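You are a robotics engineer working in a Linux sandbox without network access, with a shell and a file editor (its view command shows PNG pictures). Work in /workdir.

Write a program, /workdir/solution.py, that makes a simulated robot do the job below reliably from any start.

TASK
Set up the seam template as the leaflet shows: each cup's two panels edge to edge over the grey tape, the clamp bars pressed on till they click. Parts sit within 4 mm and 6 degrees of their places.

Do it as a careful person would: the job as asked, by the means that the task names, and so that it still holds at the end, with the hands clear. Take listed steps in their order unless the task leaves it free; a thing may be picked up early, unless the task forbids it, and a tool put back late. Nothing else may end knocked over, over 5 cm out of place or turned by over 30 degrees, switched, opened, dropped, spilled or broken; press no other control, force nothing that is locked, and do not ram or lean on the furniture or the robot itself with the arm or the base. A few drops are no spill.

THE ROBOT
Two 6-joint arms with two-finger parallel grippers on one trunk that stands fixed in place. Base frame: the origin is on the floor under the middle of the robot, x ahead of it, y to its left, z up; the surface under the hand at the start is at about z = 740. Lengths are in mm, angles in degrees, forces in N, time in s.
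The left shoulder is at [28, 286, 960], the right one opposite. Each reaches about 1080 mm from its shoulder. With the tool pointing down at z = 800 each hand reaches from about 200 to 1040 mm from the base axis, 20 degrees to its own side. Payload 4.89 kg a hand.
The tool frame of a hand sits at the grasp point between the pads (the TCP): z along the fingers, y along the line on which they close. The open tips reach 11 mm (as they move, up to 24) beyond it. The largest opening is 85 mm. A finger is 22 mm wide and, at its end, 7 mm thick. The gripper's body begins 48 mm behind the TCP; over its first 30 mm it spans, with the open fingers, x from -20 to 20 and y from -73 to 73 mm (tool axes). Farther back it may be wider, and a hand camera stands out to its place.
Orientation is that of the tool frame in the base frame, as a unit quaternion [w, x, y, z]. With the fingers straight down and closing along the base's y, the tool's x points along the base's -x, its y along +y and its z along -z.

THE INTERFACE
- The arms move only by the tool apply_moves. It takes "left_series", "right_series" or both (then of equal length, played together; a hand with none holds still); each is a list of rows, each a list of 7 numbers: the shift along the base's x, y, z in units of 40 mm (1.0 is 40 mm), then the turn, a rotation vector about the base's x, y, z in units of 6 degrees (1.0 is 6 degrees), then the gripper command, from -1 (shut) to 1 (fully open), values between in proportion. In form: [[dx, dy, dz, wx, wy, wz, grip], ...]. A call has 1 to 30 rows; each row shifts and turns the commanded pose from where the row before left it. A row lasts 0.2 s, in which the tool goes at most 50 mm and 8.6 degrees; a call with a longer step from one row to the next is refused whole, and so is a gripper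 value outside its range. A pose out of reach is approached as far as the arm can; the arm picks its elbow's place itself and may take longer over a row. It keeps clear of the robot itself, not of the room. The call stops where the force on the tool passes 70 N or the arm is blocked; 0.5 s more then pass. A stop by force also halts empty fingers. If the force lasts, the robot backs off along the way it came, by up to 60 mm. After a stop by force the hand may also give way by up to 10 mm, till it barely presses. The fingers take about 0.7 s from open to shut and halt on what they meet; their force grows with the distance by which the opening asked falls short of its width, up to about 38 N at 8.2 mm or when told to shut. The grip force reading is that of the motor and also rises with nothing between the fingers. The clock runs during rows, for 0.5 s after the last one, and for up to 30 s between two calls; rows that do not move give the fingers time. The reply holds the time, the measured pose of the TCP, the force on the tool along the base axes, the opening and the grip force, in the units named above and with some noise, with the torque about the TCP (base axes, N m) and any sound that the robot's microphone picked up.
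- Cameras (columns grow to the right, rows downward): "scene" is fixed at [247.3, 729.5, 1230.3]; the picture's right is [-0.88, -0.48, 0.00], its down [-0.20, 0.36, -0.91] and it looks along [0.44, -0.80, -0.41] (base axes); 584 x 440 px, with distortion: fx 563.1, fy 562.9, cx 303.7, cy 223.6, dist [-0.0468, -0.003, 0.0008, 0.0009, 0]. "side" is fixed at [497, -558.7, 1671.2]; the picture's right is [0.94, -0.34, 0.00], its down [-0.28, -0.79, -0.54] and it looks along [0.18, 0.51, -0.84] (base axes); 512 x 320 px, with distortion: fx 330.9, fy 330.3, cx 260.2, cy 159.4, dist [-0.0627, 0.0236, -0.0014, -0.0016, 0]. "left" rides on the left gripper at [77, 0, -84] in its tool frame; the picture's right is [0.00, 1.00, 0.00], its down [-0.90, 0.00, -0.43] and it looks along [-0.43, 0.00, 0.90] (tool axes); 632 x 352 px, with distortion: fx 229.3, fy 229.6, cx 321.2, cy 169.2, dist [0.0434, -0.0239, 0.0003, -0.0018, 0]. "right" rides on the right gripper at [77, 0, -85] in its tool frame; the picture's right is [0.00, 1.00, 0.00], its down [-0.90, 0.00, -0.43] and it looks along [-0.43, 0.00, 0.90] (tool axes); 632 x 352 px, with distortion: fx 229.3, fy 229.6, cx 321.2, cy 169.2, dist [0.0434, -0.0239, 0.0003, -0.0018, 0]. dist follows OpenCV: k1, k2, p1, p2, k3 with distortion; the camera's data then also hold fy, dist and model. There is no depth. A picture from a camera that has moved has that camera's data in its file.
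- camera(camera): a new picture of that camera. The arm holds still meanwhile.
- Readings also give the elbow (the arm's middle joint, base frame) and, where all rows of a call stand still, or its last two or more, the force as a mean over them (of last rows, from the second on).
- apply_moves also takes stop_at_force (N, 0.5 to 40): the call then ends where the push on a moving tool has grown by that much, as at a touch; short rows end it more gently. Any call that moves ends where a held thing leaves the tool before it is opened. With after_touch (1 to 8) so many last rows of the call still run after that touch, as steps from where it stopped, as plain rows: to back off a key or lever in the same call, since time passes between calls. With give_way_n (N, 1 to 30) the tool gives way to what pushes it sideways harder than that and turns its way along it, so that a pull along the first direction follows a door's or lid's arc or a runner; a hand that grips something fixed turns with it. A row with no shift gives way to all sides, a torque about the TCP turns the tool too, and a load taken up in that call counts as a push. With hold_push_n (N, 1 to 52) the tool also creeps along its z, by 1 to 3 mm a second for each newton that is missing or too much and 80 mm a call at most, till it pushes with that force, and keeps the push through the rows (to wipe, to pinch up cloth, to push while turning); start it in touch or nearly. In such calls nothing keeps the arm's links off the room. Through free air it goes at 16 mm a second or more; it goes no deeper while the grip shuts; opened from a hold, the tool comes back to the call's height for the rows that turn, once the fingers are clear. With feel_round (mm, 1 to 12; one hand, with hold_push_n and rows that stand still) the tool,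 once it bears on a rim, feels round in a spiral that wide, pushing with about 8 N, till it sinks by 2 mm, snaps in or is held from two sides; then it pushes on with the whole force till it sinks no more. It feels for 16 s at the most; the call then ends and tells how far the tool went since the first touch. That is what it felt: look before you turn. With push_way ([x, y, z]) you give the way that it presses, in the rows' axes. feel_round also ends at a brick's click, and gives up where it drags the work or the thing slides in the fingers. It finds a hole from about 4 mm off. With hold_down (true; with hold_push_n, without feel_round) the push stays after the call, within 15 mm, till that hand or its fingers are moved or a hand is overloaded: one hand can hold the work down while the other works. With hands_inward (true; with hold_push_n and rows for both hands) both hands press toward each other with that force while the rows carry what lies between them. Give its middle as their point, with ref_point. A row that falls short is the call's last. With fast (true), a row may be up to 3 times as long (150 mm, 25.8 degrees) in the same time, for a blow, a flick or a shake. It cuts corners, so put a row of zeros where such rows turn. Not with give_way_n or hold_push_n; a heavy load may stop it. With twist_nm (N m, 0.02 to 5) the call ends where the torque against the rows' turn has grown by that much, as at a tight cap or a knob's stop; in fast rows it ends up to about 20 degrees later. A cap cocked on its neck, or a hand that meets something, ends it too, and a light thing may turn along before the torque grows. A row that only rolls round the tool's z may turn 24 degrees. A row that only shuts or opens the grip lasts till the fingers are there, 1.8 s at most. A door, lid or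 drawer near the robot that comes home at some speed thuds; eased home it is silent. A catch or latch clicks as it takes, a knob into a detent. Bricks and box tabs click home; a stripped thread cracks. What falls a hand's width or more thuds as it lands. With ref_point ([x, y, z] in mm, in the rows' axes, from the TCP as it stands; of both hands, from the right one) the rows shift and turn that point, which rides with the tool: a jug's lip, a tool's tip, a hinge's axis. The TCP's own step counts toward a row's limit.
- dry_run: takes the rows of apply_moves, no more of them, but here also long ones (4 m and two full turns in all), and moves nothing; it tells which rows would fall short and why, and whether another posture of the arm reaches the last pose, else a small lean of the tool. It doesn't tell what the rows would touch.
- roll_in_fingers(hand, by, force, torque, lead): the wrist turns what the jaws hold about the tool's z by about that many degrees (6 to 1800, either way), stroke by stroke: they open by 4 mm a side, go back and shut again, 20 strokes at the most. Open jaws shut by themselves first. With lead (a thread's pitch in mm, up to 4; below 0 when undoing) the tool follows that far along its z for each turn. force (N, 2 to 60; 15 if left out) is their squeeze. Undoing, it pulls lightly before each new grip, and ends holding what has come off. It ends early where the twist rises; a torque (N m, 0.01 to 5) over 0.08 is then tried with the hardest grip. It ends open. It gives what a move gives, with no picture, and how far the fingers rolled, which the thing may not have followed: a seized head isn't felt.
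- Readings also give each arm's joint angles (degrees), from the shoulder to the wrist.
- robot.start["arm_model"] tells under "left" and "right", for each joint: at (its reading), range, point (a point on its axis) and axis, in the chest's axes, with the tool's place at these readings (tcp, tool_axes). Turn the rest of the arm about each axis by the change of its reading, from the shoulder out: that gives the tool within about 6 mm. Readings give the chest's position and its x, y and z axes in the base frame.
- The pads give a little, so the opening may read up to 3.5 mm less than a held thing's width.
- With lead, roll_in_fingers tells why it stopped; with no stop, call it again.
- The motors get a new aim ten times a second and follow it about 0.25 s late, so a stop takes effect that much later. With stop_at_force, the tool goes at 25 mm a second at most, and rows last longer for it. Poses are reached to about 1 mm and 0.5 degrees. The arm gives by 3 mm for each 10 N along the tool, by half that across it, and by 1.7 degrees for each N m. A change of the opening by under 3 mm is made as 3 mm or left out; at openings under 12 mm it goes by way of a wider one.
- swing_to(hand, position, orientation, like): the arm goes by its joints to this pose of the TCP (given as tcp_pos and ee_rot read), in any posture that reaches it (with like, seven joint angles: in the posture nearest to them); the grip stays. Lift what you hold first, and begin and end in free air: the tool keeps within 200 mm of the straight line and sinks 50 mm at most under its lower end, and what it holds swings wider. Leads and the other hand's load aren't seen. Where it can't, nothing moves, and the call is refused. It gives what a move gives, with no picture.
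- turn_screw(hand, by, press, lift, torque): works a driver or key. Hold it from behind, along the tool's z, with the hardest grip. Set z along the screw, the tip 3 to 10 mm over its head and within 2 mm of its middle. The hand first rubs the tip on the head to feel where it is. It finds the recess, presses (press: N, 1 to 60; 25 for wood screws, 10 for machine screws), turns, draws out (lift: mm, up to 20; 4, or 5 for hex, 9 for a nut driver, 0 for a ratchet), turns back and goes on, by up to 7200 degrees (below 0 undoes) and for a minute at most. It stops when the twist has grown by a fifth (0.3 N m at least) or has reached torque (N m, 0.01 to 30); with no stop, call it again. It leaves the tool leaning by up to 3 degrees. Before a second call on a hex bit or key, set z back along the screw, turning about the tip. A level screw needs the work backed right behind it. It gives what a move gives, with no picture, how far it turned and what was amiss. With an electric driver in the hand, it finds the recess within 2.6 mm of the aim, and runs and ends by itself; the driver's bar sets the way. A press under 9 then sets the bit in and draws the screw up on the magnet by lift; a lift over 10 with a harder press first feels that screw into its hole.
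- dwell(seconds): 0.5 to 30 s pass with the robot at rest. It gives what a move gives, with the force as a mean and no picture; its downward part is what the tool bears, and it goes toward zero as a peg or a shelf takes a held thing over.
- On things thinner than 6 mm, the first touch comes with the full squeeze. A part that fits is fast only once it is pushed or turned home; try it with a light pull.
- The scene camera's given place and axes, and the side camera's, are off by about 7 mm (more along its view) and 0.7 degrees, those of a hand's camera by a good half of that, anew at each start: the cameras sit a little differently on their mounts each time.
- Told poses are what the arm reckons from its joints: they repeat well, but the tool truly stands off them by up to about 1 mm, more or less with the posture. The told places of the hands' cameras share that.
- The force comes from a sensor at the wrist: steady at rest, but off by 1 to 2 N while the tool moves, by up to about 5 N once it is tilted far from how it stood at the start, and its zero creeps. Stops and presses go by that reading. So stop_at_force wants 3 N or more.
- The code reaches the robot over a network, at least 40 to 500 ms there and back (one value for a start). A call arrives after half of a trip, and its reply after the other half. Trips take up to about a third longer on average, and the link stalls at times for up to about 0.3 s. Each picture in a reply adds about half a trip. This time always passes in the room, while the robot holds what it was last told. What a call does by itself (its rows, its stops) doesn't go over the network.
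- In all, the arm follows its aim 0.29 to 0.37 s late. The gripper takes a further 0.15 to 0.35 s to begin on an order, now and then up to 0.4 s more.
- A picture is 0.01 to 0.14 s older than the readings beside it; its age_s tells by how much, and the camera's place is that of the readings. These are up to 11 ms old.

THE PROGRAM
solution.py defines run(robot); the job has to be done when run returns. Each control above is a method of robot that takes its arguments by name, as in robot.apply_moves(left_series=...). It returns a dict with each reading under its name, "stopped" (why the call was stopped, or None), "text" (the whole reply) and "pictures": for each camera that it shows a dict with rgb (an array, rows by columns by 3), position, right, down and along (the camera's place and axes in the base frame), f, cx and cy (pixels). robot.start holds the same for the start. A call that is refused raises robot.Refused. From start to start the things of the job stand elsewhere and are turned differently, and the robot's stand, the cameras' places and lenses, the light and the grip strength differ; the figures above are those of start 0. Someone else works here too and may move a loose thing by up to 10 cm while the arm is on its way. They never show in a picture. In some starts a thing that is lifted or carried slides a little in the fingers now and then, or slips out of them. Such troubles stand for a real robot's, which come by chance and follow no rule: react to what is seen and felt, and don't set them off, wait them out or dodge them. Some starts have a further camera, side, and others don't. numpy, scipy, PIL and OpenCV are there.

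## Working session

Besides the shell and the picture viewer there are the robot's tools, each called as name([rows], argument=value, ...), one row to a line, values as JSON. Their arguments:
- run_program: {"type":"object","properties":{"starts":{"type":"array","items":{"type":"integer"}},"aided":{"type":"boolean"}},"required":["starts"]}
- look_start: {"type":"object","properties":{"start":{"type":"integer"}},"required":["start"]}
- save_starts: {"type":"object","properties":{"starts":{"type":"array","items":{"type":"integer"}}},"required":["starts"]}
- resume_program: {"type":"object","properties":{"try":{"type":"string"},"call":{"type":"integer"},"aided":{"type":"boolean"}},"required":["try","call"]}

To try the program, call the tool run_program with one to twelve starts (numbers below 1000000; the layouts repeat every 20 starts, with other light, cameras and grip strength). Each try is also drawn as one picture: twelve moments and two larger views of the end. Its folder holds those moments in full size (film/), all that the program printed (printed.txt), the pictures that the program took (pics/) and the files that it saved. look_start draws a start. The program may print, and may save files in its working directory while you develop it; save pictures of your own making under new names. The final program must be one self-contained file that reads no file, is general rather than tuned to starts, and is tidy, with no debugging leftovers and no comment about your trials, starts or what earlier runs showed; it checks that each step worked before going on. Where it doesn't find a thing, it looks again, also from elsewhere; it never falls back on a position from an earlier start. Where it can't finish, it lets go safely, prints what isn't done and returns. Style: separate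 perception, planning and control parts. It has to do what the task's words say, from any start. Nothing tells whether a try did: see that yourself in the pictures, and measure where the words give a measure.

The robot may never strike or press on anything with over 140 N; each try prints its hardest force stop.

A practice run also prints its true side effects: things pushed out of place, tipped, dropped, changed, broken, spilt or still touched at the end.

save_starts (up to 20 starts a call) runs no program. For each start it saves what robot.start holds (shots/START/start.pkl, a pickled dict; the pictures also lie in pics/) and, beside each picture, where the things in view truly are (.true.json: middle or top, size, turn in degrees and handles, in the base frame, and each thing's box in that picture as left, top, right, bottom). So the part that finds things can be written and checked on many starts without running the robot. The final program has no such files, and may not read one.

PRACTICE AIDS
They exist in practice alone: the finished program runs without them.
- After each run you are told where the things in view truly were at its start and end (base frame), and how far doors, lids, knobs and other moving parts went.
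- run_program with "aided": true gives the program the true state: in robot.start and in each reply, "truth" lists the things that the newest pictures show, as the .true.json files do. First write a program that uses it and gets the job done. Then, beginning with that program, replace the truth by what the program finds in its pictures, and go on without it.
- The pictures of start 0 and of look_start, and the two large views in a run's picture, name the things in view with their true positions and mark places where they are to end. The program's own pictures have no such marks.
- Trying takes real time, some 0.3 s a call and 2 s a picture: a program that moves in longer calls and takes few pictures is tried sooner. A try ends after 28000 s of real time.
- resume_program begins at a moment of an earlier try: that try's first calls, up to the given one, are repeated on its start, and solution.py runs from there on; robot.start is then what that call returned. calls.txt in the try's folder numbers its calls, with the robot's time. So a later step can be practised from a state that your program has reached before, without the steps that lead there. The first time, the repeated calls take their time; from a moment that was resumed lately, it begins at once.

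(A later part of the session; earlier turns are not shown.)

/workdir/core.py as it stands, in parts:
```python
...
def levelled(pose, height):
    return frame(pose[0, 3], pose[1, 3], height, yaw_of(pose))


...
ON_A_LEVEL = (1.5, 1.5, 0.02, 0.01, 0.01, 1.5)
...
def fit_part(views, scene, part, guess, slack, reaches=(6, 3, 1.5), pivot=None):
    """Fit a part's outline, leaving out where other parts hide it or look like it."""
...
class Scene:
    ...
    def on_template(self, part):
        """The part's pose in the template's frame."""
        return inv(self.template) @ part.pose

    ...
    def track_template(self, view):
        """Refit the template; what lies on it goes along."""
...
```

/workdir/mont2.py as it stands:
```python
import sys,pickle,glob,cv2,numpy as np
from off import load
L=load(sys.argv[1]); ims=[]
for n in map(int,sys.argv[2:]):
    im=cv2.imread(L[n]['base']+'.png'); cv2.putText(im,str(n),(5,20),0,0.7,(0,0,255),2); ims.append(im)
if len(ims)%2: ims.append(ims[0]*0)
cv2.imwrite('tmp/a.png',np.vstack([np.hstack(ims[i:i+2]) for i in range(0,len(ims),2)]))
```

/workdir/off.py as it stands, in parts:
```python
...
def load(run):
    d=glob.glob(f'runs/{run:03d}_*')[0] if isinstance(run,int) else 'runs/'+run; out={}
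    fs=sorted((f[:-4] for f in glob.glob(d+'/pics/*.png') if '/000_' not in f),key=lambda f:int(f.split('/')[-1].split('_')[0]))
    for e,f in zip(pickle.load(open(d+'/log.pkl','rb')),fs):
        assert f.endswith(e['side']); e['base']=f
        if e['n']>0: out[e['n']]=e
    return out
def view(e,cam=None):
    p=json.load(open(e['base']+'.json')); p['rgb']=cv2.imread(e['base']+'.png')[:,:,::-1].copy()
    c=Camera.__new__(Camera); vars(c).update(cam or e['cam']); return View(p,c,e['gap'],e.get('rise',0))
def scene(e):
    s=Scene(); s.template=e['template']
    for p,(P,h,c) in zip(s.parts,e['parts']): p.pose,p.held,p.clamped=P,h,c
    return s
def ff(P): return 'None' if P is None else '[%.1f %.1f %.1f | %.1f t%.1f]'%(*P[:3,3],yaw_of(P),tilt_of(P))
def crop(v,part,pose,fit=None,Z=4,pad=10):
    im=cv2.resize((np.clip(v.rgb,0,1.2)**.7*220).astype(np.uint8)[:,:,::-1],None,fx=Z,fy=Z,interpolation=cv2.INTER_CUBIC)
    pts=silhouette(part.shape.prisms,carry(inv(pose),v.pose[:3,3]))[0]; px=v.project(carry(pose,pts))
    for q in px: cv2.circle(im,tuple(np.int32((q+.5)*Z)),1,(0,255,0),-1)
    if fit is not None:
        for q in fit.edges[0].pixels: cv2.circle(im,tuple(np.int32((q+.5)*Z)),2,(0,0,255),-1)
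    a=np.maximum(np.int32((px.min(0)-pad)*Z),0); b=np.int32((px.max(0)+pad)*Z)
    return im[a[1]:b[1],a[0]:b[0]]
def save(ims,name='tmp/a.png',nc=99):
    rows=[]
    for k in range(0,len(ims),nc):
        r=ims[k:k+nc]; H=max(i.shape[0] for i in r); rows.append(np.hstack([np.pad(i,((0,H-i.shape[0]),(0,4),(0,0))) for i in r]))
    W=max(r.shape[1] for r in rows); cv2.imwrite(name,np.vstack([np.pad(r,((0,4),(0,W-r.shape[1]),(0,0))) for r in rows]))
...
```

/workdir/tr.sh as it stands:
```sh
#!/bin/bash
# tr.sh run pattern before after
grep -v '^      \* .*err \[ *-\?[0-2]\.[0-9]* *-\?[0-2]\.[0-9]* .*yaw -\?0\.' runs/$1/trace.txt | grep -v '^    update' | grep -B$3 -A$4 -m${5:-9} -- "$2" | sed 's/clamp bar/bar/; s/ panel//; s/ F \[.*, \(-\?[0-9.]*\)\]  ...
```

run_program(starts=[52,53,54,55,56,57,58,59], aided=true)

```text
start 52: the program ran to its end; ended at 543 s after 322 calls; force stops 0; side effects: none; picture: runs/020_start52/film.png
truly, at the start (base frame, mm): wide cup panel middle [695.0, 275.0, 758.0], turned -90.0 degrees; slim cup panel middle [695.0, -365.0, 758.0], turned -90.0 degrees; wide cup panel middle [695.0, 375.0, 758.0], turned -90.0 degrees; slim cup panel middle [540.0, -315.0, 758.0], turned -90.0 degrees; wide cup panel middle [540.0, 325.0, 758.0], turned -90.0 degrees; slim cup panel middle [695.0, -265.0, 758.0], turned -90.0 degrees; clamp bar middle [506.0, 265.0, 757.0], turned 93.0 degrees; clamp bar middle [562.0, -100.0, 757.0], turned 0.0 degrees; clamp bar middle [544.0, 144.0, 757.0], turned -162.0 degrees; clamp bar middle [520.0, -100.0, 757.0], turned 0.0 degrees; clamp bar middle [478.0, 110.0, 757.0], turned 0.0 degrees; clamp bar middle [478.0, -100.0, 757.0], turned 0.0 degrees; seam template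 middle [685.0, 5.0, 759.0], turned -90.0 degrees; seam template board middle [620.0, 5.0, 748.0], turned -90.0 degrees
truly, at the end (base frame, mm): wide cup panel middle [685.0, 164.0, 758.0], turned -90.0 degrees; slim cup panel middle [685.0, 116.0, 758.0], turned -90.0 degrees; wide cup panel middle [686.0, 32.0, 758.0], turned -90.0 degrees; slim cup panel middle [685.0, -16.0, 758.0], turned -90.0 degrees; wide cup panel middle [575.0, 231.0, 753.0], turned -89.0 degrees; slim cup panel middle [695.0, -265.0, 758.0], turned -90.0 degrees; clamp bar middle [640.0, 185.0, 769.0], turned 92.0 degrees; clamp bar middle [562.0, -100.0, 757.0], turned 0.0 degrees; clamp bar middle [544.0, 144.0, 757.0], turned -163.0 degrees; clamp bar middle [520.0, -100.0, 757.0], turned 0.0 degrees; clamp bar middle [478.0, 110.0, 757.0], turned 0.0 degrees; clamp bar middle [478.0, -100.0, 757.0], turned 0.0 degrees
1 Trying again: the pink wide panel can't be got at.
18 Trying again: there is no way to take the pink wide panel to its place.
19 Trying again: there is no room to put a stray bar down.
1 Giving up: there is no room to put a stray bar down.
1 Not done: laying the pink panels, a bar on the black cup, a bar on the black cup, a bar on the beige
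drops 2
calls 322 pictures 91 robot s 543.0 real s 656 cpu 46

start 53: the program ran to its end; ended at 846 s after 365 calls; force stops 0; side effects: none; picture: runs/020_start53/film.png
truly, at the start (base frame, mm): wide cup panel middle [795.0, 275.0, 758.0], turned -90.0 degrees; slim cup panel middle [795.0, -365.0, 758.0], turned -90.0 degrees; wide cup panel middle [795.0, 375.0, 758.0], turned -90.0 degrees; slim cup panel middle [640.0, -315.0, 758.0], turned -90.0 degrees; wide cup panel middle [640.0, 325.0, 758.0], turned -90.0 degrees; slim cup panel middle [795.0, -265.0, 758.0], turned -90.0 degrees; clamp bar middle [662.0, 110.0, 757.0], turned 0.0 degrees; clamp bar middle [662.0, -100.0, 757.0], turned 0.0 degrees; clamp bar middle [620.0, 110.0, 757.0], turned 0.0 degrees; clamp bar middle [620.0, -100.0, 757.0], turned 0.0 degrees; clamp bar middle [578.0, 110.0, 757.0], turned 0.0 degrees; clamp bar middle [578.0, -100.0, 757.0], turned 0.0 degrees; seam template board middle [720.0, 5.0, 748.0], turned -90.0 degrees; seam template middle [785.0, 5.0, 759.0], turned -90.0 degrees
truly, at the end (base frame, mm): wide cup panel middle [785.0, 162.0, 758.0], turned -90.0 degrees; slim cup panel middle [785.0, 114.0, 758.0], turned -90.0 degrees; wide cup panel middle [787.0, 32.0, 758.0], turned -90.0 degrees; slim cup panel middle [785.0, -16.0, 758.0], turned -90.0 degrees; wide cup panel middle [786.0, -96.0, 758.0], turned -90.0 degrees; slim cup panel middle [786.0, -144.0, 758.0], turned -90.0 degrees; clamp bar middle [785.0, -147.0, 771.0], turned -90.0 degrees; clamp bar middle [785.0, -103.0, 771.0], turned 90.0 degrees; clamp bar middle [785.0, 113.0, 771.0], turned -90.0 degrees; clamp bar middle [785.0, -17.0, 771.0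], turned 90.0 degrees; clamp bar middle [785.0, 157.0, 771.0], turned -90.0 degrees; clamp bar middle [785.0, 27.0, 771.0], turned 90.0 degrees
1 The template is set up.
drops 3
calls 365 pictures 67 robot s 846.0 real s 1084 cpu 38

start 54: the program ran to its end; ended at 758 s after 385 calls; force stops 0; side effects: none; picture: runs/020_start54/film.png
truly, at the start (base frame, mm): wide cup panel middle [795.0, 375.0, 758.0], turned -90.0 degrees; slim cup panel middle [795.0, -265.0, 758.0], turned -90.0 degrees; wide cup panel middle [795.0, 475.0, 758.0], turned -90.0 degrees; slim cup panel middle [640.0, -215.0, 758.0], turned -90.0 degrees; wide cup panel middle [640.0, 425.0, 758.0], turned -90.0 degrees; slim cup panel middle [795.0, -165.0, 758.0], turned -90.0 degrees; clamp bar middle [662.0, 210.0, 757.0], turned 0.0 degrees; clamp bar middle [662.0, 0.0, 757.0], turned 0.0 degrees; clamp bar middle [620.0, 210.0, 757.0], turned 0.0 degrees; clamp bar middle [620.0, 0.0, 757.0], turned 0.0 degrees; clamp bar middle [566.0, 284.0, 757.0], turned 173.0 degrees; clamp bar middle [545.0, -47.0, 754.0], turned 12.0 degrees; seam template board middle [720.0, 105.0, 748.0], turned -90.0 degrees
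truly, at the end (base frame, mm): wide cup panel middle [785.0, 262.0, 758.0], turned -90.0 degrees; slim cup panel middle [785.0, 214.0, 758.0], turned -90.0 degrees; wide cup panel middle [786.0, 133.0, 758.0], turned -90.0 degrees; slim cup panel middle [785.0, 86.0, 758.0], turned -90.0 degrees; wide cup panel middle [787.0, 3.0, 758.0], turned -90.0 degrees; slim cup panel middle [786.0, -45.0, 758.0], turned -90.0 degrees; clamp bar middle [785.0, 127.0, 771.0], turned 90.0 degrees; clamp bar middle [785.0, -47.0, 771.0], turned 90.0 degrees; clamp bar middle [785.0, 213.0, 771.0], turned 90.0 degrees; clamp bar middle [785.0, -3.0, 771.0], turned 90.0 degrees; clamp bar middle [785.0, 257.0, 771.0], turned 90.0 degrees; clamp bar middle [785.0, 83.0, 771.0], turned 90.0 degrees; seam template board middle [720.0, 105.0, 748.0], turned -90.0 degrees
1 The template is set up.
drops 7
calls 385 pictures 68 robot s 757.9 real s 1000 cpu 43

start 55: the program ran to its end; ended at 1383 s after 612 calls; force stops 0; side effects: none; picture: runs/020_start55/film.png
truly, at the start (base frame, mm): wide cup panel middle [795.0, 275.0, 758.0], turned -90.0 degrees; slim cup panel middle [795.0, -365.0, 758.0], turned -90.0 degrees; wide cup panel middle [795.0, 375.0, 758.0], turned -90.0 degrees; slim cup panel middle [640.0, -315.0, 758.0], turned -90.0 degrees; wide cup panel middle [640.0, 325.0, 758.0], turned -90.0 degrees; slim cup panel middle [795.0, -265.0, 758.0], turned -90.0 degrees; clamp bar middle [662.0, 110.0, 757.0], turned 0.0 degrees; clamp bar middle [662.0, -100.0, 757.0], turned 0.0 degrees; clamp bar middle [620.0, 110.0, 757.0], turned 0.0 degrees; clamp bar middle [620.0, -100.0, 757.0], turned 0.0 degrees; clamp bar middle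 [578.0, 110.0, 757.0], turned 0.0 degrees; clamp bar middle [578.0, -100.0, 757.0], turned 0.0 degrees; seam template board middle [720.0, 5.0, 748.0], turned -90.0 degrees; seam template middle [785.0, 5.0, 759.0], turned -90.0 degrees
truly, at the end (base frame, mm): wide cup panel middle [784.0, 162.0, 758.0], turned -90.0 degrees; slim cup panel middle [786.0, 114.0, 758.0], turned -90.0 degrees; wide cup panel middle [787.0, 33.0, 758.0], turned -89.0 degrees; slim cup panel middle [785.0, -15.0, 758.0], turned -89.0 degrees; wide cup panel middle [786.0, -99.0, 758.0], turned -90.0 degrees; slim cup panel middle [786.0, -146.0, 758.0], turned -90.0 degrees; clamp bar middle [785.0, 27.0, 771.0], turned 90.0 degrees; clamp bar middle [785.0, -17.0, 771.0], turned 90.0 degrees; clamp bar middle [785.0, 113.0, 771.0], turned 90.0 degrees; clamp bar middle [621.0, -105.0, 757.0], turned 0.0 degrees; clamp bar middle [785.0, 157.0, 771.0], turned 90.0 degrees; clamp bar middle [601.0, -119.0, 757.0], turned 1.0 degrees
1 Trying again: the clamp bar can't be got at.
32 Trying again: there is no way to take the clamp bar to its place.
1 Giving up: there is no way to take the clamp bar to its place.
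1 Not done: a bar on the pink cup, a bar on the pink cup.
drops 7
calls 612 pictures 145 robot s 1383.3 real s 1901 cpu 107

start 56: the program ran to its end; ended at 1344 s after 608 calls; force stops 0; side effects: none; picture: runs/020_start56/film.png
truly, at the start (base frame, mm): wide cup panel middle [795.0, 275.0, 758.0], turned -90.0 degrees; slim cup panel middle [795.0, -365.0, 758.0], turned -90.0 degrees; wide cup panel middle [795.0, 375.0, 758.0], turned -90.0 degrees; slim cup panel middle [640.0, -315.0, 758.0], turned -90.0 degrees; wide cup panel middle [640.0, 325.0, 758.0], turned -90.0 degrees; slim cup panel middle [795.0, -265.0, 758.0], turned -90.0 degrees; clamp bar middle [662.0, 110.0, 757.0], turned 0.0 degrees; clamp bar middle [662.0, -100.0, 757.0], turned 0.0 degrees; clamp bar middle [623.0, 133.0, 757.0], turned -179.0 degrees; clamp bar middle [620.0, -100.0, 757.0], turned 0.0 degrees; clamp bar middle [578.0, 110.0, 757.0], turned 0.0 degrees; clamp bar middle [578.0, -100.0, 757.0], turned 0.0 degrees; seam template board middle [720.0, 5.0, 748.0], turned -90.0 degrees
truly, at the end (base frame, mm): wide cup panel middle [785.0, 163.0, 758.0], turned -90.0 degrees; slim cup panel middle [786.0, 116.0, 758.0], turned -90.0 degrees; wide cup panel middle [787.0, 33.0, 758.0], turned -90.0 degrees; slim cup panel middle [785.0, -15.0, 758.0], turned -90.0 degrees; wide cup panel middle [785.0, -96.0, 758.0], turned -90.0 degrees; slim cup panel middle [786.0, -144.0, 758.0], turned -90.0 degrees; clamp bar middle [785.0, -147.0, 771.0], turned 90.0 degrees; clamp bar middle [785.0, -103.0, 771.0], turned 90.0 degrees; clamp bar middle [785.0, 113.0, 771.0], turned -90.0 degrees; clamp bar middle [785.0, -17.0, 771.0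], turned -90.0 degrees; clamp bar middle [785.0, 157.0, 771.0], turned 90.0 degrees; clamp bar middle [785.0, 27.0, 771.0], turned 90.0 degrees
1 Trying again: the beige slim panel can't be got at.
1 The template is set up.
drops 7
calls 608 pictures 112 robot s 1343.8 real s 1946 cpu 75

start 57: the program ran to its end; ended at 958 s after 502 calls; force stops 0; side effects: none; picture: runs/020_start57/film.png
truly, at the start (base frame, mm): wide cup panel middle [745.0, 225.0, 758.0], turned -90.0 degrees; slim cup panel middle [745.0, -415.0, 758.0], turned -90.0 degrees; wide cup panel middle [745.0, 325.0, 758.0], turned -90.0 degrees; slim cup panel middle [590.0, -365.0, 758.0], turned -90.0 degrees; wide cup panel middle [590.0, 275.0, 758.0], turned -90.0 degrees; slim cup panel middle [745.0, -315.0, 758.0], turned -90.0 degrees; clamp bar middle [612.0, 60.0, 757.0], turned 0.0 degrees; clamp bar middle [612.0, -150.0, 757.0], turned 0.0 degrees; clamp bar middle [570.0, 60.0, 757.0], turned 0.0 degrees; clamp bar middle [570.0, -150.0, 757.0], turned 0.0 degrees; clamp bar middle [528.0, 60.0, 757.0], turned 0.0 degrees; clamp bar middle [498.0, -227.0, 755.0], turned 168.0 degrees; seam template board middle [670.0, -45.0, 748.0], turned -90.0 degrees; seam template middle [735.0, -45.0, 759.0], turned -90.0 degrees
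truly, at the end (base frame, mm): wide cup panel middle [734.0, 110.0, 758.0], turned -90.0 degrees; slim cup panel middle [733.0, -247.0, 756.0], turned -85.0 degrees; wide cup panel middle [735.0, -17.0, 758.0], turned -90.0 degrees; slim cup panel middle [736.0, -65.0, 758.0], turned -90.0 degrees; wide cup panel middle [737.0, -150.0, 758.0], turned -90.0 degrees; slim cup panel middle [760.0, -380.0, 750.0], turned -64.0 degrees; clamp bar middle [612.0, 60.0, 757.0], turned 0.0 degrees; clamp bar middle [612.0, -150.0, 757.0], turned 0.0 degrees; clamp bar middle [570.0, 60.0, 757.0], turned 0.0 degrees; clamp bar middle [735.0, -67.0, 771.0], turned 90.0 degrees; clamp bar middle [528.0, 60.0, 757.0], turned 0.0 degrees; clamp bar middle [735.0, -23.0, 771.0], turned 90.0 degrees
1 Trying again: the black slim panel can't be got at.
17 Trying again: there is no way to take the black slim panel to its place.
19 Trying again: there is no way to take the pink slim panel to its place.
1 Not done: laying the black panels, laying the pink panels, a bar on the black cup, a bar on the blac
drops 2
calls 502 pictures 146 robot s 958.2 real s 1430 cpu 83

start 58: the program ran to its end; ended at 875 s after 429 calls; force stops 0; side effects: none; picture: runs/020_start58/film.png
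truly, at the start (base frame, mm): wide cup panel middle [795.0, 275.0, 758.0], turned -90.0 degrees; slim cup panel middle [795.0, -365.0, 758.0], turned -90.0 degrees; wide cup panel middle [795.0, 375.0, 758.0], turned -90.0 degrees; slim cup panel middle [640.0, -315.0, 758.0], turned -90.0 degrees; wide cup panel middle [640.0, 325.0, 758.0], turned -90.0 degrees; slim cup panel middle [795.0, -265.0, 758.0], turned -90.0 degrees; clamp bar middle [662.0, 110.0, 757.0], turned 0.0 degrees; clamp bar middle [656.0, -125.0, 757.0], turned -177.0 degrees; clamp bar middle [620.0, 110.0, 757.0], turned 0.0 degrees; clamp bar middle [620.0, -100.0, 757.0], turned 0.0 degrees; clamp bar middle [578.0, 110.0, 757.0], turned 0.0 degrees; clamp bar middle [569.0, -125.0, 757.0], turned -177.0 degrees; seam template board middle [720.0, 5.0, 748.0], turned -90.0 degrees
truly, at the end (base frame, mm): wide cup panel middle [784.0, 164.0, 758.0], turned -89.0 degrees; slim cup panel middle [786.0, 115.0, 758.0], turned -89.0 degrees; wide cup panel middle [786.0, 34.0, 758.0], turned -89.0 degrees; slim cup panel middle [785.0, -14.0, 758.0], turned -89.0 degrees; wide cup panel middle [787.0, -96.0, 758.0], turned -90.0 degrees; slim cup panel middle [787.0, -144.0, 758.0], turned -90.0 degrees; clamp bar middle [785.0, 113.0, 771.0], turned 90.0 degrees; clamp bar middle [785.0, -17.0, 771.0], turned -90.0 degrees; clamp bar middle [785.0, 157.0, 771.0], turned 90.0 degrees; clamp bar middle [785.0, -103.0, 771.0], turned -90.0 degrees; clamp bar middle [785.0, -147.0, 771.0], turned -90.0 degrees; clamp bar middle [785.0, 27.0, 771.0], turned -90.0 degrees
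1 The template is set up.
drops 7
calls 429 pictures 76 robot s 875.0 real s 1189 cpu 40

start 59: the program ran to its end; ended at 1020 s after 528 calls; force stops 0; side effects: none; picture: runs/020_start59/film.png
truly, at the start (base frame, mm): wide cup panel middle [795.0, 275.0, 758.0], turned -90.0 degrees; slim cup panel middle [795.0, -365.0, 758.0], turned -90.0 degrees; wide cup panel middle [795.0, 375.0, 758.0], turned -90.0 degrees; slim cup panel middle [640.0, -315.0, 758.0], turned -90.0 degrees; wide cup panel middle [640.0, 325.0, 758.0], turned -90.0 degrees; slim cup panel middle [795.0, -265.0, 758.0], turned -90.0 degrees; clamp bar middle [662.0, 110.0, 757.0], turned 0.0 degrees; clamp bar middle [662.0, -100.0, 757.0], turned 0.0 degrees; clamp bar middle [620.0, 110.0, 757.0], turned 0.0 degrees; clamp bar middle [620.0, -100.0, 757.0], turned 0.0 degrees; clamp bar middle [580.0, 129.0, 757.0], turned -3.0 degrees; clamp bar middle [578.0, -100.0, 757.0], turned 0.0 degrees; seam template board middle [720.0, 5.0, 748.0], turned -90.0 degrees
truly, at the end (base frame, mm): wide cup panel middle [784.0, 163.0, 758.0], turned -90.0 degrees; slim cup panel middle [785.0, 115.0, 758.0], turned -90.0 degrees; wide cup panel middle [786.0, 34.0, 758.0], turned -90.0 degrees; slim cup panel middle [786.0, -14.0, 758.0], turned -90.0 degrees; wide cup panel middle [786.0, -97.0, 758.0], turned -90.0 degrees; slim cup panel middle [786.0, -145.0, 758.0], turned -90.0 degrees; clamp bar middle [785.0, -103.0, 771.0], turned 90.0 degrees; clamp bar middle [785.0, -17.0, 771.0], turned 90.0 degrees; clamp bar middle [785.0, 113.0, 771.0], turned 90.0 degrees; clamp bar middle [785.0, -147.0, 771.0], turned -90.0 degrees; clamp bar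 middle [785.0, 157.0, 771.0], turned -90.0 degrees; clamp bar middle [785.0, 27.0, 771.0], turned 90.0 degrees
1 Trying again: the beige slim panel can't be got at.
1 The template is set up.
drops 6
calls 528 pictures 96 robot s 1020.1 real s 1471 cpu 55
```

```bash
cd /workdir && for s in 52 53 54 55 56 57 58 59; do echo "== $s"; grep -E 'DRAG|DROP' runs/020_start$s/trace.txt | sed 's/clamp bar/bar/; s/ panel//; s/share [0-9.]* //; s/\.[0-9]//g; s/^  //' | cut -c1-150 | head -22; done
```

```text
== 52
DROP pink wide at [-112 197 26 | -0 t0]
DRAG pink wide [-112 198 -8 | 1 t0] goal [-27 283 -8 | 1 t0] got None
DRAG bar [-178 260 -8 | 3 t0] goal [-128 263 -8 | 3 t0] got [-178 261 -8 | 4 t0]
DROP bar at [-43 178 25 | 1 t0]
== 53
DROP black slim at [5 -198 28 | 0 t0]
DRAG black slim [5 -201 -8 | 1 t0] goal [-114 -201 -8 | 1 t0] got [-100 -201 -8 | 1 t0]
DRAG black slim [-100 -201 -8 | 1 t0] goal [-100 -216 -8 | 1 t0] got [-99 -213 -8 | 1 t0]
DROP pink wide at [-107 180 27 | -0 t0]
DROP bar at [-42 142 26 | 161 t0]
== 54
DROP black slim at [7 -179 26 | -38 t0]
DROP black slim at [3 80 26 | -49 t0]
DROP black slim at [-0 111 27 | -5 t0]
DROP pink wide at [-112 192 27 | 0 t0]
DROP pink wide at [-102 171 31 | 1 t6]
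DROP pink slim at [6 -217 26 | -0 t0]
DROP pink slim at [0 -157 25 | 0 t2]
== 55
DROP black wide at [4 181 27 | 0 t0]
DROP black wide at [0 139 28 | 0 t3]
DROP beige slim at [-103 -216 27 | 0 t0]
DROP beige slim at [-2 -17 25 | 0 t0]
DROP pink slim at [3 -192 26 | 0 t0]
DRAG pink slim [4 -197 -8 | 0 t0] goal [4 -212 -8 | 0 t0] got [4 -209 -8 | -0 t0]
DROP pink slim at [3 -196 26 | -0 t0]
DRAG pink slim [2 -198 -8 | 2 t0] goal [2 -213 -8 | 2 t0] got [2 -209 -8 | 2 t0]
DRAG pink slim [2 -209 -8 | 2 t0] goal [-3 -214 -8 | 2 t0] got [-2 -213 -8 | 2 t0]
DROP bar at [-67 136 25 | 150 t0]
DRAG beige slim [-1 0 -0 | 0 t0] goal [-1 -14 0 | 0 t0] got [-1 -14 -0 | 0 t0]
DRAG bar [-185 -144 -8 | 91 t0] goal [-184 -194 -8 | 91 t0] got [-185 -143 -8 | 91 t0]
DRAG bar [-165 -104 -8 | 89 t0] goal [-164 -54 -8 | 89 t0] got [-165 -106 -8 | 90 t0]
DRAG bar [-186 -143 -8 | 91 t0] goal [-188 -43 -8 | 91 t0] got [-184 -125 -8 | 90 t0]
DRAG bar [-165 -106 -8 | 89 t0] goal [-165 -181 -8 | 89 t0] got None
== 56
DROP black slim at [5 -198 26 | 0 t0]
DRAG black slim [5 -198 -8 | 1 t0] goal [-114 -198 -8 | 1 t0] got [-88 -197 -8 | 2 t0]
DRAG black slim [-88 -197 -8 | 2 t0] goal [-88 -212 -8 | 2 t0] got [-88 -207 -8 | 2 t0]
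DRAG black slim [-87 -209 -8 | 3 t0] goal [-130 -252 -8 | 3 t0] got [-122 -245 -8 | 3 t0]
DRAG black wide [-0 127 0 | -0 t0] goal [-0 135 0 | -0 t0] got [-0 133 -0 | -0 t0]
DRAG black slim [-124 -243 -8 | 3 t0] goal [-124 -235 -8 | 3 t0] got [-122 -239 -8 | 3 t0]
DROP beige slim at [-92 -195 27 | -0 t0]
DRAG beige slim [-91 -196 -8 | 0 t0] goal [-91 -211 -8 | 0 t0] got [-91 -208 -8 | 0 t0]
DROP beige slim at [-51 -121 26 | 0 t0]
DRAG beige slim [-51 -124 -0 | 1 t24] goal [-40 -114 0 | 1 t0] got [-49 -125 -0 | -0 t24]
DRAG beige slim [-49 -125 -0 | -0 t24] goal [-24 -125 0 | -0 t0] got [-48 -124 -0 | -0 t23]
DRAG beige slim [-48 -124 -0 | -0 t23] goal [-48 -164 0 | -0 t0] got [-48 -127 -0 | 0 t26]
DRAG beige slim [-48 -127 -0 | 0 t26] goal [-48 -67 0 | 0 t0] got [-48 -127 -0 | 0 t26]
DRAG beige slim [-48 -127 -0 | 0 t26] goal [-132 -211 -8 | 0 t0] got [-56 -139 13 | -3 t15]
DROP pink wide at [-110 188 27 | -0 t0]
DROP pink wide at [-60 41 30 | 0 t4]
DRAG pink wide [-58 41 2 | 1 t5] goal [-66 41 2 | 1 t5] got [-65 40 3 | 1 t5]
DROP pink wide at [-57 19 31 | 1 t5]
DROP pink slim at [4 -205 25 | -0 t0]
DRAG beige slim [-0 0 -0 | -1 t0] goal [-0 -24 0 | -1 t0] got [-0 -25 -0 | 0 t0]
== 57
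DROP black slim at [5 -187 28 | -0 t0]
DRAG black slim [5 -189 0 | 1 t14] goal [-12 -172 0 | 1 t0] got [-1 -184 4 | 1 t18]
DRAG black slim [-1 -184 4 | 1 t18] goal [9 -173 0 | 1 t0] got [-0 -183 2 | 1 t18]
DRAG black slim [-0 -183 2 | 1 t18] goal [-0 -168 0 | 1 t0] got [-0 -182 4 | 1 t18]
DRAG black slim [-0 -182 4 | 1 t18] goal [-85 -267 -8 | 1 t0] got None
DRAG black slim [-3 -183 3 | 6 t19] goal [-3 -303 -8 | 6 t0] got None
DRAG black slim [-3 -183 4 | 5 t19] goal [25 -211 -8 | 5 t0] got [-3 -182 4 | 5 t19]
DROP beige slim at [-85 -179 26 | -0 t0]
== 58
DROP black wide at [4 183 26 | -0 t0]
DROP black wide at [3 171 34 | 0 t9]
DROP pink slim at [5 -212 25 | -0 t0]
DROP pink slim at [-0 -151 26 | 0 t0]
DROP bar at [-75 134 26 | 147 t0]
DROP bar at [-28 150 26 | 167 t0]
DRAG bar [-26 168 13 | 161 t100] goal [-30 156 4 | 161 t0] got [-30 156 5 | 161 t0]
DROP bar at [-11 -27 30 | 174 t0]
== 59
DROP black slim at [6 -204 26 | 0 t0]
DRAG black slim [6 -205 -8 | 2 t0] goal [-113 -205 -8 | 2 t0] got [-95 -204 -8 | 2 t0]
DRAG black slim [-95 -204 -8 | 2 t0] goal [-95 -212 -8 | 2 t0] got [-95 -209 -8 | 2 t0]
DROP black slim at [-7 94 25 | 0 t0]
DROP beige slim at [-84 -179 26 | 0 t0]
DROP beige slim at [-72 -154 35 | 3 t14]
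DRAG beige slim [-73 -156 4 | 10 t7] goal [-73 -164 0 | 10 t0] got [-73 -156 4 | 10 t7]
DRAG beige slim [-73 -156 4 | 10 t7] goal [-65 -156 0 | 10 t0] got [-73 -156 4 | 10 t7]
DRAG beige slim [-73 -156 4 | 10 t7] goal [-67 -162 0 | 10 t0] got [-73 -157 4 | 10 t7]
DRAG beige slim [-73 -157 4 | 10 t7] goal [-91 -174 4 | 10 t7] got [-73 -157 4 | 9 t7]
DRAG beige slim [2 2 -0 | 0 t0] goal [2 -22 0 | 0 t0] got [2 -22 -0 | 0 t0]
DROP bar at [-34 -39 30 | 161 t0]
DROP bar at [-122 -34 32 | 111 t1]
DRAG bar [-113 -31 8 | 113 t101] goal [-124 -35 -5 | 113 t0] got [-116 -32 -0 | 117 t4]
```

```bash
cd /workdir && grep -c 'held thing left' runs/020*/trace.txt | grep -v ':0'; ./tr.sh 020_start55 'DROP clamp' 0 150 1 | grep -v '^  #[0-9]* [0-9]*s' | head -42; echo; ./tr.sh 020_start52 'DROP pink' 0 75 1 | grep -v '^  #[0-9]* [0-9]*s' | head -40
```

```text
runs/020_start56/trace.txt:1
  DROP bar share 0.67 at [-67.2 136.9 25.6 | 150.3 t0.2]
Trying again: the bar has left the fingers.
> recover
  #269 picture left
> put_away bar
> fetch bar [-205.0 140.0 -8.0 | 90.0 t0.0]
> examine bar
  #271 picture left
    locate bar 1 [714.9 140.5 760.9 | 149.4 t11.4] on T [-68.4 136.6 4.9 | 149.3 t11.4] sup 1.00/41 err [-1.6 -0.7  0.3] yaw -0.6 tilt 13
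  #273 picture left
    locate bar 2 [714.9 140.8 761.3 | 149.4 t16.3] on T [-68.4 137.0 5.3 | 149.4 t16.3] sup 0.98/61 err [-2.  -1.1  0.4] yaw -0.6 tilt 13
> examine bar
  #276 picture left
    locate bar 1 [714.9 140.8 761.6 | 149.4 t11.4] on T [-68.8 136.7 5.6 | 149.3 t11.4] sup 1.00/43 err [-1.6 -0.4  0.9] yaw -0.6 tilt 13
  #278 picture left
    locate bar 2 [714.6 140.5 761.2 | 149.2 t8.9] on T [-69.1 136.4 5.2 | 149.2 t8.9] sup 0.94/71 err [-1.7 -0.3  0.6] yaw -0.8 tilt 13
  #286 picture left
    held bar ('change [ 0.1 -0.7 -0.1] [ 0.  -0.6  0.1]', 'err [-1.4 -0.3  0.7] yaw -0.1 tilt 5')
> set_down
> inspect beige
  #293 picture left
    locate beige wide 1 [785.2 3.5 756.0 | 0.8 t0.0] on T [1.5 -0.4 -0.0 | 0.8 t0.0] sup 1.00/63 err [-2.2 -1.   0.5] yaw -0.2 tilt 0
    locate beige slim 1 [778.3 6.9 761.0 | 0.5 t0.0] on T [-5.4 3.0 5.0 | 0.4 t0.0] sup 0.79/29 err [-6.5  2.4  5.5] yaw -0.5 tilt 0
> fetch beige slim [-1.0 -15.0 0.0 | 0.0 t0.0]
> examine beige slim
  #297 picture right
    locate beige slim 1 [784.2 5.9 756.0 | 0.6 t0.0] on T [-1.0 0.7 -0.0 | 0.5 t0.0] sup 1.00/39 err [-0.6  1.4  0.5] yaw -0.4 tilt 0
> clear_way beige slim [-1.0 -15.0 0.0 | 0.0 t0.0]
> drag beige slim [-1.0 -14.3 0.0 | 0.5 t0.0]
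> examine beige slim
  #304 picture right
    locate beige slim 1 [784.0 -9.2 756.0 | 1.0 t0.0] on T [-1.2 -14.1 -0.0 | 0.9 t0.0] sup 1.00/114 err [-0.7  0.3  0.5] yaw -0.0 tilt 0
  DRAG beige slim [-1.0 0.7 -0.0 | 0.5 t0.0] goal [-1.0 -14.3 0.0 | 0.5 t0.0] got [-1.2 -14.1 -0.0 | 0.9 t0.0]
> examine beige slim
  #306 picture right
    locate beige slim 1 [784.0 -9.1 756.0 | 0.9 t0.0] on T [-0.8 -14.1 -0.0 | 0.9 t0.0] sup 0.99/113 err [-0.7  0.4  0.5] yaw -0.1 tilt 0
  #313 picture right
    held beige slim ('change [ 0.8 -0.3  0. ] [0.6 0.6 0.6]', 'err [-0.2 -0.3  0.2] yaw 0.7 tilt 0')
> set_down
> inspect beige
  #320 picture right
    locate beige wide 1 [786.3 5.1 756.0 | 0.8 t0.0] on T [1.4 0.1 -0.0 | 0.7 t0.0] sup 1.00/112 err [-1.1  0.6  0.5] yaw -0.2 tilt 0

  DROP pink wide share 0.22 at [-112.7 197.6 26.8 | -0.2 t0.2]
Trying again: the pink wide has left the fingers.
> recover
  #133 picture left
> fetch pink wide [0.0 -132.0 0.0 | 0.0 t0.0]
> clear_way pink wide [0.0 -132.0 0.0 | 0.0 t0.0]
> examine pink wide
  #135 picture left
    locate pink wide 1 [573.5 203.4 748.0 | 1.0 t0.0] on T [-112.3 197.9 -8.0 | 1.1 t0.0] sup 0.97/94 err [ 1.  -0.1 -2.5] yaw 0.0 tilt 6
> clear_way pink wide [0.0 -132.0 0.0 | 0.0 t0.0]
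> examine bar
  #137 picture left
    locate bar 1 [507.0 265.3 748.0 | 3.5 t0.0] on T [-179.0 260.2 -8.0 | 3.4 t0.0] sup 1.00/62 err [1.  0.3 0.5] yaw 0.5 tilt 0
> clear_way pink wide [0.0 -132.0 0.0 | 0.0 t0.0]
> examine bar
  #139 picture left
    locate bar 1 [544.8 143.9 748.0 | 107.6 t0.0] on T [-140.9 138.8 -8.0 | 107.5 t0.0] sup 0.78/62 err [ 0.8 -0.1  0.5] yaw -0.4 tilt 0
> clear_way pink wide [0.0 -132.0 0.0 | 0.0 t0.0]
> drag pink wide [-27.3 283.1 -8.0 | 1.0 t0.0]
> examine pink wide
  #146 picture left
      * 4 pink wide [658.2 288.4 748.0 | 1.0 t0.0] -> None 
  DRAG pink wide [-112.2 198.3 -8.0 | 1.0 t0.0] goal [-27.3 283.1 -8.0 | 1.0 t0.0] got None
> find pink wide
  #148 picture left
  #150 picture left
> clear_way pink wide [0.0 -132.0 0.0 | 0.0 t0.0]
> examine pink wide
  #152 picture left
    locate pink wide 1 [576.0 204.1 748.0 | 0.8 t0.0] on T [-109.7 199.0 -8.0 | 0.8 t0.0] sup 0.98/94 err [ 0.6  0.6 -2.5] yaw -0.2 tilt 6
> clear_way pink wide [0.0 -132.0 0.0 | 0.0 t0.0]
> drag bar [-128.8 263.3 -8.0 | 3.4 t0.0]
> examine bar
  #159 picture left
    locate bar 1 [556.7 276.2 755.9 | 4.9 t101.0] on T [-128.7 271.1 -0.1 | 4.8 t101.0] sup 0.28/162 err [51.5  0.9 -3. ] yaw 0.9 tilt 0
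    locate bar 1 [506.9 266.0 748.0 | 4.3 t0.0] on T [-178.5 261.0 -8.0 | 4.2 t0.0] sup 1.00/33 err [0.9 0.  0.5] yaw 0.3 tilt 0
  DRAG bar [-178.7 260.3 -8.0 | 3.4 t0.0] goal [-128.8 263.3 -8.0 | 3.4 t0.0] got [-178.5 261.0 -8.0 | 4.2 t0.0]
Trying again: the pink wide can't be got at.
> recover
  #162 picture left
```

```bash
cd /workdir && grep -n -E '^> (fetch|put_away|clamp|drag)|^Trying|\* (6|7|8|9|10|11) ' runs/020_start55/trace.txt | sed 's/clamp bar/bar/; s/\.[0-9]//g' | awk -F: '$1>690' | head -36 | cut -c1-140; cat > t26.py <<'EOF'
from off import *
L=load('020_start55'); e=L[293]; v=view(e); s=scene(e); p=s.parts[3]
print(ff(s.on_template(p)))
s.track_template(v)
ims=[]
for z in (0,5):
    g=levelled(p.pose,756+z); f=fit_part([v],s,p,g,ON_A_LEVEL,(9,6,4,2.5,1.5)); print(ff(inv(s.template)@f.pose),f.support,f.count); ims.append(crop(v,p,f.pose,f))
f=fit_part([v],s,p,p.pose,ON_A_LEVEL); print(ff(inv(s.template)@f.pose),f.support,f.count); ims.append(crop(v,p,f.pose,f))
save(ims)
EOF
python t26.py
```

```text
695:> drag bar [-165 -181 -8 | 89 t0]
708:Trying again: the bar can't be got at.
714:> clamp beige [0 22 5 | 0 t0]
715:> fetch bar [0 22 5 | 0 t0]
720:      * 6 bar None -> [622 -106 748 | 90 t0] err [ 1 -1  0] yaw 0 tilt 0
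729:Trying again: there is no way to take the bar to its place.
735:> clamp beige [0 22 5 | 0 t0]
736:> fetch bar [0 22 5 | 0 t0]
749:      * 9 bar [786 112 761 | -179 t0] -> [783 112 761 | -179 t0] err [-1 -0 -0] yaw 0 tilt 0
750:      * 10 bar [785 156 761 | -179 t0] -> [783 156 761 | -179 t0] err [-1 -0 -0] yaw 0 tilt 0
767:> clamp beige [0 -22 5 | 0 t0]
768:> fetch bar [0 -22 5 | 0 t0]
781:      * 9 bar [783 112 761 | -179 t0] -> [786 112 761 | -179 t0] err [ 1 -1.  -0] yaw 0 tilt 0
782:      * 10 bar [783 156 761 | -179 t0] -> [785 156 761 | -179 t0] err [ 0 -1.  -0] yaw 0 tilt 0
783:      * 11 bar [784 26 761 | -179 t0] -> [786 26 761 | -179 t0] err [ 1 -1.  -0] yaw 0 tilt 0
802:> clamp pink [0 -108 5 | 0 t0]
803:> fetch bar [0 -108 5 | 0 t0]
812:Trying again: there is no way to take the bar to its place.
818:> clamp pink [0 -108 5 | 0 t0]
819:> fetch bar [0 -108 5 | 0 t0]
831:      * 7 bar [785 -17 761 | -179 t0] -> [783 -17 761 | -180 t0] err [-1 -0 -0] yaw 0 tilt 0
832:      * 9 bar [785 112 761 | -179 t0] -> [783 112 761 | -180 t0] err [-1 -0 -0] yaw 0 tilt 0
833:      * 10 bar [785 156 761 | -179 t0] -> [783 156 761 | -180 t0] err [-1 -0 -0] yaw 0 tilt 0
834:      * 11 bar [785 26 761 | -179 t0] -> [783 26 761 | -180 t0] err [-1 -0 -0] yaw 0 tilt 0
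837:Trying again: there is no way to take the bar to its place.
843:> clamp pink [0 -108 5 | 0 t0]
844:> fetch bar [0 -108 5 | 0 t0]
852:Trying again: there is no way to take the bar to its place.
858:> clamp pink [0 -108 5 | 0 t0]
859:> fetch bar [0 -108 5 | 0 t0]
867:Trying again: there is no way to take the bar to its place.
873:> clamp pink [0 -108 5 | 0 t0]
874:> fetch bar [0 -108 5 | 0 t0]
884:      * 7 bar [783 -17 761 | -180 t0] -> [785 -17 761 | -179 t0] err [ 0 -0 -0] yaw 0 tilt 0
885:      * 11 bar [783 26 761 | -180 t0] -> [785 26 761 | -179 t0] err [ 0 -0 -0] yaw 0 tilt 0
888:Trying again: there is no way to take the bar to its place.
[-1.2 1.3 -0.0 | 0.2 t0.0]
[-1.2 1.4 -0.0 | 0.2 t0.0] 0.6764705882352942 34
[-5.4 2.9 5.0 | 0.2 t0.0] 0.71875 32
[-1.2 1.4 -0.0 | 0.2 t0.0] 0.7575757575757576 33
```

View /workdir/tmp/a.png

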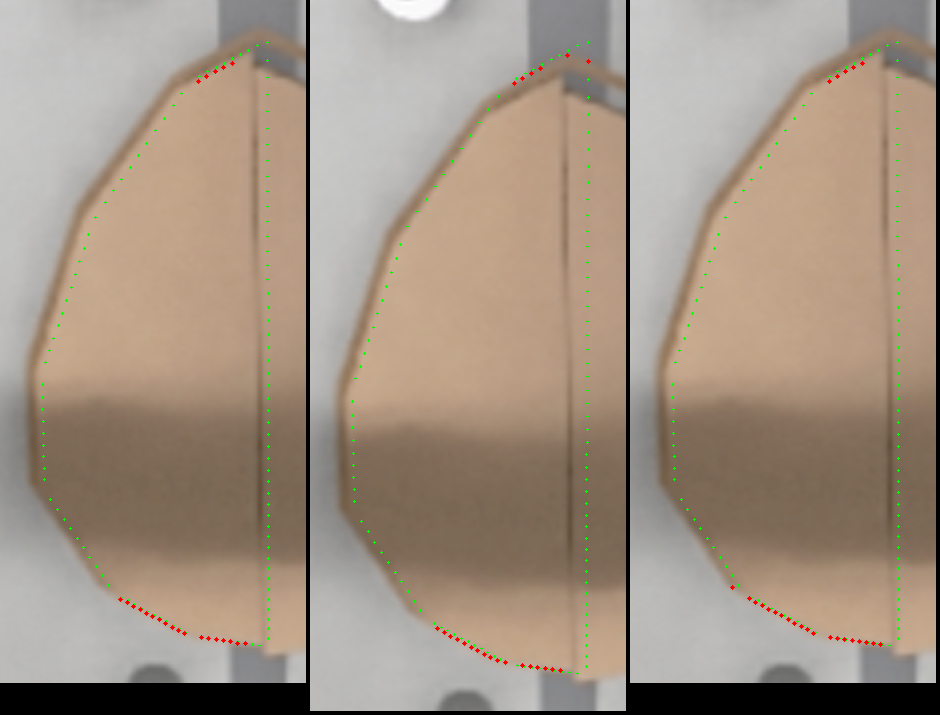

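```bash
cd /workdir && cat > t27.py <<'EOF'
import glob,re,collections,numpy as np
S=collections.defaultdict(list)
for f in sorted(glob.glob('runs/0[12]*/trace.txt')):
    if f<'runs/011': continue
    last=''
    for l in open(f):
        if l.startswith('>'): last=l
        m=re.match(r'    locate (\w+ \w+) panel 1 .* on T \[(\S+) (\S+) (\S+) \| (\S+) t(\S+)\] sup (\S+)/(\d+) err \[(.*)\] yaw (\S+)',l)
        if m and last.startswith('> inspect'):
            cup={'black':130,'beige':0,'pink':-130}[m[1].split()[0]]; err=np.array(m[9].split(),float)
            y=float(m[3])-cup-err[1]
            if abs(y)<4: S[m[1]].append((float(m[7]),int(m[8]),float(m[4]),err[1],float(m[10]),f[5:16]))
for k,v in S.items():
    a=np.array([x[:5] for x in v]); print(k,len(a),'sup pct',np.percentile(a[:,0],[1,5,25,50]).round(2),'count',np.percentile(a[:,1],[1,25,50]),'z>2:',(a[:,2]>2).sum(),'sup<.75',(a[:,0]<.75).sum(),'erry',np.percentile(a[:,3],[1,50,99]).round(1))
    print('   ',[x for x in v if x[0]<0.75 or x[2]>2][:12])
EOF
python t27.py
```

```text
black wide 159 sup pct [0.92 1.   1.   1.  ] count [ 38.64  65.   103.  ] z>2: 0 sup<.75 0 erry [-1.5 -0.2  1.1]
    []
black slim 53 sup pct [0.98 1.   1.   1.  ] count [43.52 57.   59.  ] z>2: 0 sup<.75 0 erry [-1.3  0.1  1.4]
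    []
beige wide 166 sup pct [0.88 0.91 0.96 1.  ] count [43. 64. 93.] z>2: 1 sup<.75 0 erry [-1.7  0.1  2.1]
    [(1.0, 111, 2.4, np.float64(-0.0), -0.5, '011_start11')]
beige slim 66 sup pct [0.86 0.95 1.   1.  ] count [30.95 50.25 55.  ] z>2: 2 sup<.75 0 erry [-0.8  0.6  2.3]
    [(1.0, 66, 5.0, np.float64(1.6), 0.1, '011_start3/'), (0.79, 29, 5.0, np.float64(2.4), -0.5, '020_start55')]
pink wide 168 sup pct [0.82 0.89 0.99 1.  ] count [37.68 64.   88.  ] z>2: 6 sup<.75 1 erry [-1.8  0.1  1.6]
    [(0.98, 62, 5.0, np.float64(1.2), -0.2, '011_start3/'), (0.82, 94, 5.0, np.float64(0.4), -0.4, '011_start5/'), (0.82, 94, 5.0, np.float64(0.4), -0.4, '011_start5/'), (0.86, 102, 5.0, np.float64(-0.3), -0.1, '012_start19'), (0.89, 105, 5.0, np.float64(0.1), -0.2, '019_start40'), (0.68, 25, 5.0, np.float64(-5.4), 6.1, '019_start47')]
pink slim 60 sup pct [0.87 0.96 1.   1.  ] count [38.36 48.   53.  ] z>2: 1 sup<.75 0 erry [-0.3  0.8  2.2]
    [(0.85, 113, 5.0, np.float64(-0.5), -0.1, '019_start47')]
```

```bash
cd /workdir && grep -n -E '^> (fetch|put_away|clamp|drag|set_down)|^Trying|\* (6|7|8|9|10|11) bar (None|.*-> None)|DROP|locate bar' <(sed 's/clamp bar/bar/; s/\.[0-9]//g' runs/020_start55/trace.txt) | awk -F: '$1>470 && $1<700' | head -50 | cut -c1-130; ./tr.sh 020_start57 'DROP black' 0 60 1 | grep -v '^  #[0-9]* [0-9]*s' | head -14;  python mont2.py 020_start57 $(grep -A200 'DROP black' runs/020_start57/trace.txt | grep -o '#[0-9]* picture' | tr -dc '0-9\n' | sed -n '2p;12p')
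```

```text
471:    locate bar 2 [714 140 761 | 149 t16] on T [-68 137 5 | 149 t16] sup 08/61 err [-2.  -1  0] yaw -0 tilt 13
477:    locate bar 1 [714 140 761 | 149 t11] on T [-68 136 5 | 149 t11] sup 10/43 err [-1 -0  0] yaw -0 tilt 13
480:    locate bar 2 [714 140 761 | 149 t8] on T [-69 136 5 | 149 t8] sup 04/71 err [-1 -0  0] yaw -0 tilt 13
492:> set_down
503:> fetch beige slim panel [-1 -15 0 | 0 t0]
514:> drag beige slim panel [-1 -14 0 | 0 t0]
541:> set_down
581:> clamp black [0 152 5 | 0 t0]
582:> fetch bar [0 152 5 | 0 t0]
589:    locate bar 1 [577 143 748 | 90 t0] on T [-206 139 -8 | 90 t0] sup 10/62 err [-1 -0  0] yaw 0 tilt 0
607:> clamp black [0 108 5 | 0 t0]
608:> fetch bar [0 108 5 | 0 t0]
614:    locate bar 1 [618 109 748 | 90 t0] on T [-165 104 -8 | 90 t0] sup 10/62 err [-1 -0  0] yaw 0 tilt 0
630:> clamp beige [0 22 5 | 0 t0]
631:> fetch bar [0 22 5 | 0 t0]
641:    locate bar 1 [600 -140 748 | 91 t0] on T [-185 -143 -8 | 91 t0] sup 10/55 err [ 1 -2  0] yaw 0 tilt 0
647:    locate bar 1 [621 -101 748 | 90 t0] on T [-165 -105 -8 | 89 t0] sup 10/62 err [ 1 -1  0] yaw 0 tilt 0
649:> drag bar [-184 -194 -8 | 91 t0]
661:    locate bar 1 [601 -190 748 | 90 t0] on T [-185 -193 -8 | 90 t0] sup 07/62 err [  2 -51   0] yaw -0 tilt 0
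662:    locate bar 1 [600 -140 748 | 91 t0] on T [-185 -143 -8 | 91 t0] sup 10/31 err [ 1 -1  0] yaw 0 tilt 0
665:> drag bar [-164 -54 -8 | 89 t0]
675:    locate bar 1 [627 -63 755 | -90 t101] on T [-158 -67 -0 | -90 t101] sup 01/137 err [-1 36 -3. ] yaw -0 tilt 0
676:    locate bar 1 [621 -102 748 | 90 t0] on T [-165 -106 -8 | 90 t0] sup 10/58 err [ 1 -2  0] yaw 0 tilt 0
679:> drag bar [-188 -43 -8 | 91 t0]
691:    locate bar 1 [598 -40 748 | 92 t0] on T [-187 -43 -8 | 92 t0] sup 04/62 err [-21  59   0] yaw 2 tilt 0
692:    locate bar 1 [601 -122 748 | 90 t0] on T [-184 -125 -8 | 90 t0] sup 10/56 err [ 0 -3  0] yaw -0 tilt 0
695:> drag bar [-165 -181 -8 | 89 t0]
  DROP black slim share 0.35 at [5.3 -187.5 28.0 | -0.1 t0.4]
Trying again: the black slim has left the fingers.
> recover
  #62 picture right
> fetch black slim [-1.0 115.0 0.0 | 0.0 t0.0]
> clear_way black slim [-1.0 115.0 0.0 | 0.0 t0.0]
> examine black slim
  #64 picture right
    locate black slim 1 [740.9 -235.9 757.3 | 1.7 t14.8] on T [4.8 -189.7 1.3 | 1.6 t14.8] sup 0.99/116 err [ 0.5 -1.4 -0.6] yaw -0.3 tilt 13
  #66 picture right
    locate black slim 2 [741.1 -235.9 756.8 | 1.7 t14.9] on T [5.0 -189.7 0.8 | 1.6 t14.9] sup 0.99/232 err [ 0.7 -1.4 -1. ] yaw -0.3 tilt 13
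> clear_way black slim [-1.0 115.0 0.0 | 0.0 t0.0]
> drag black slim [-12.7 -172.0 0.0 | 1.6 t0.0]
> examine black slim
```

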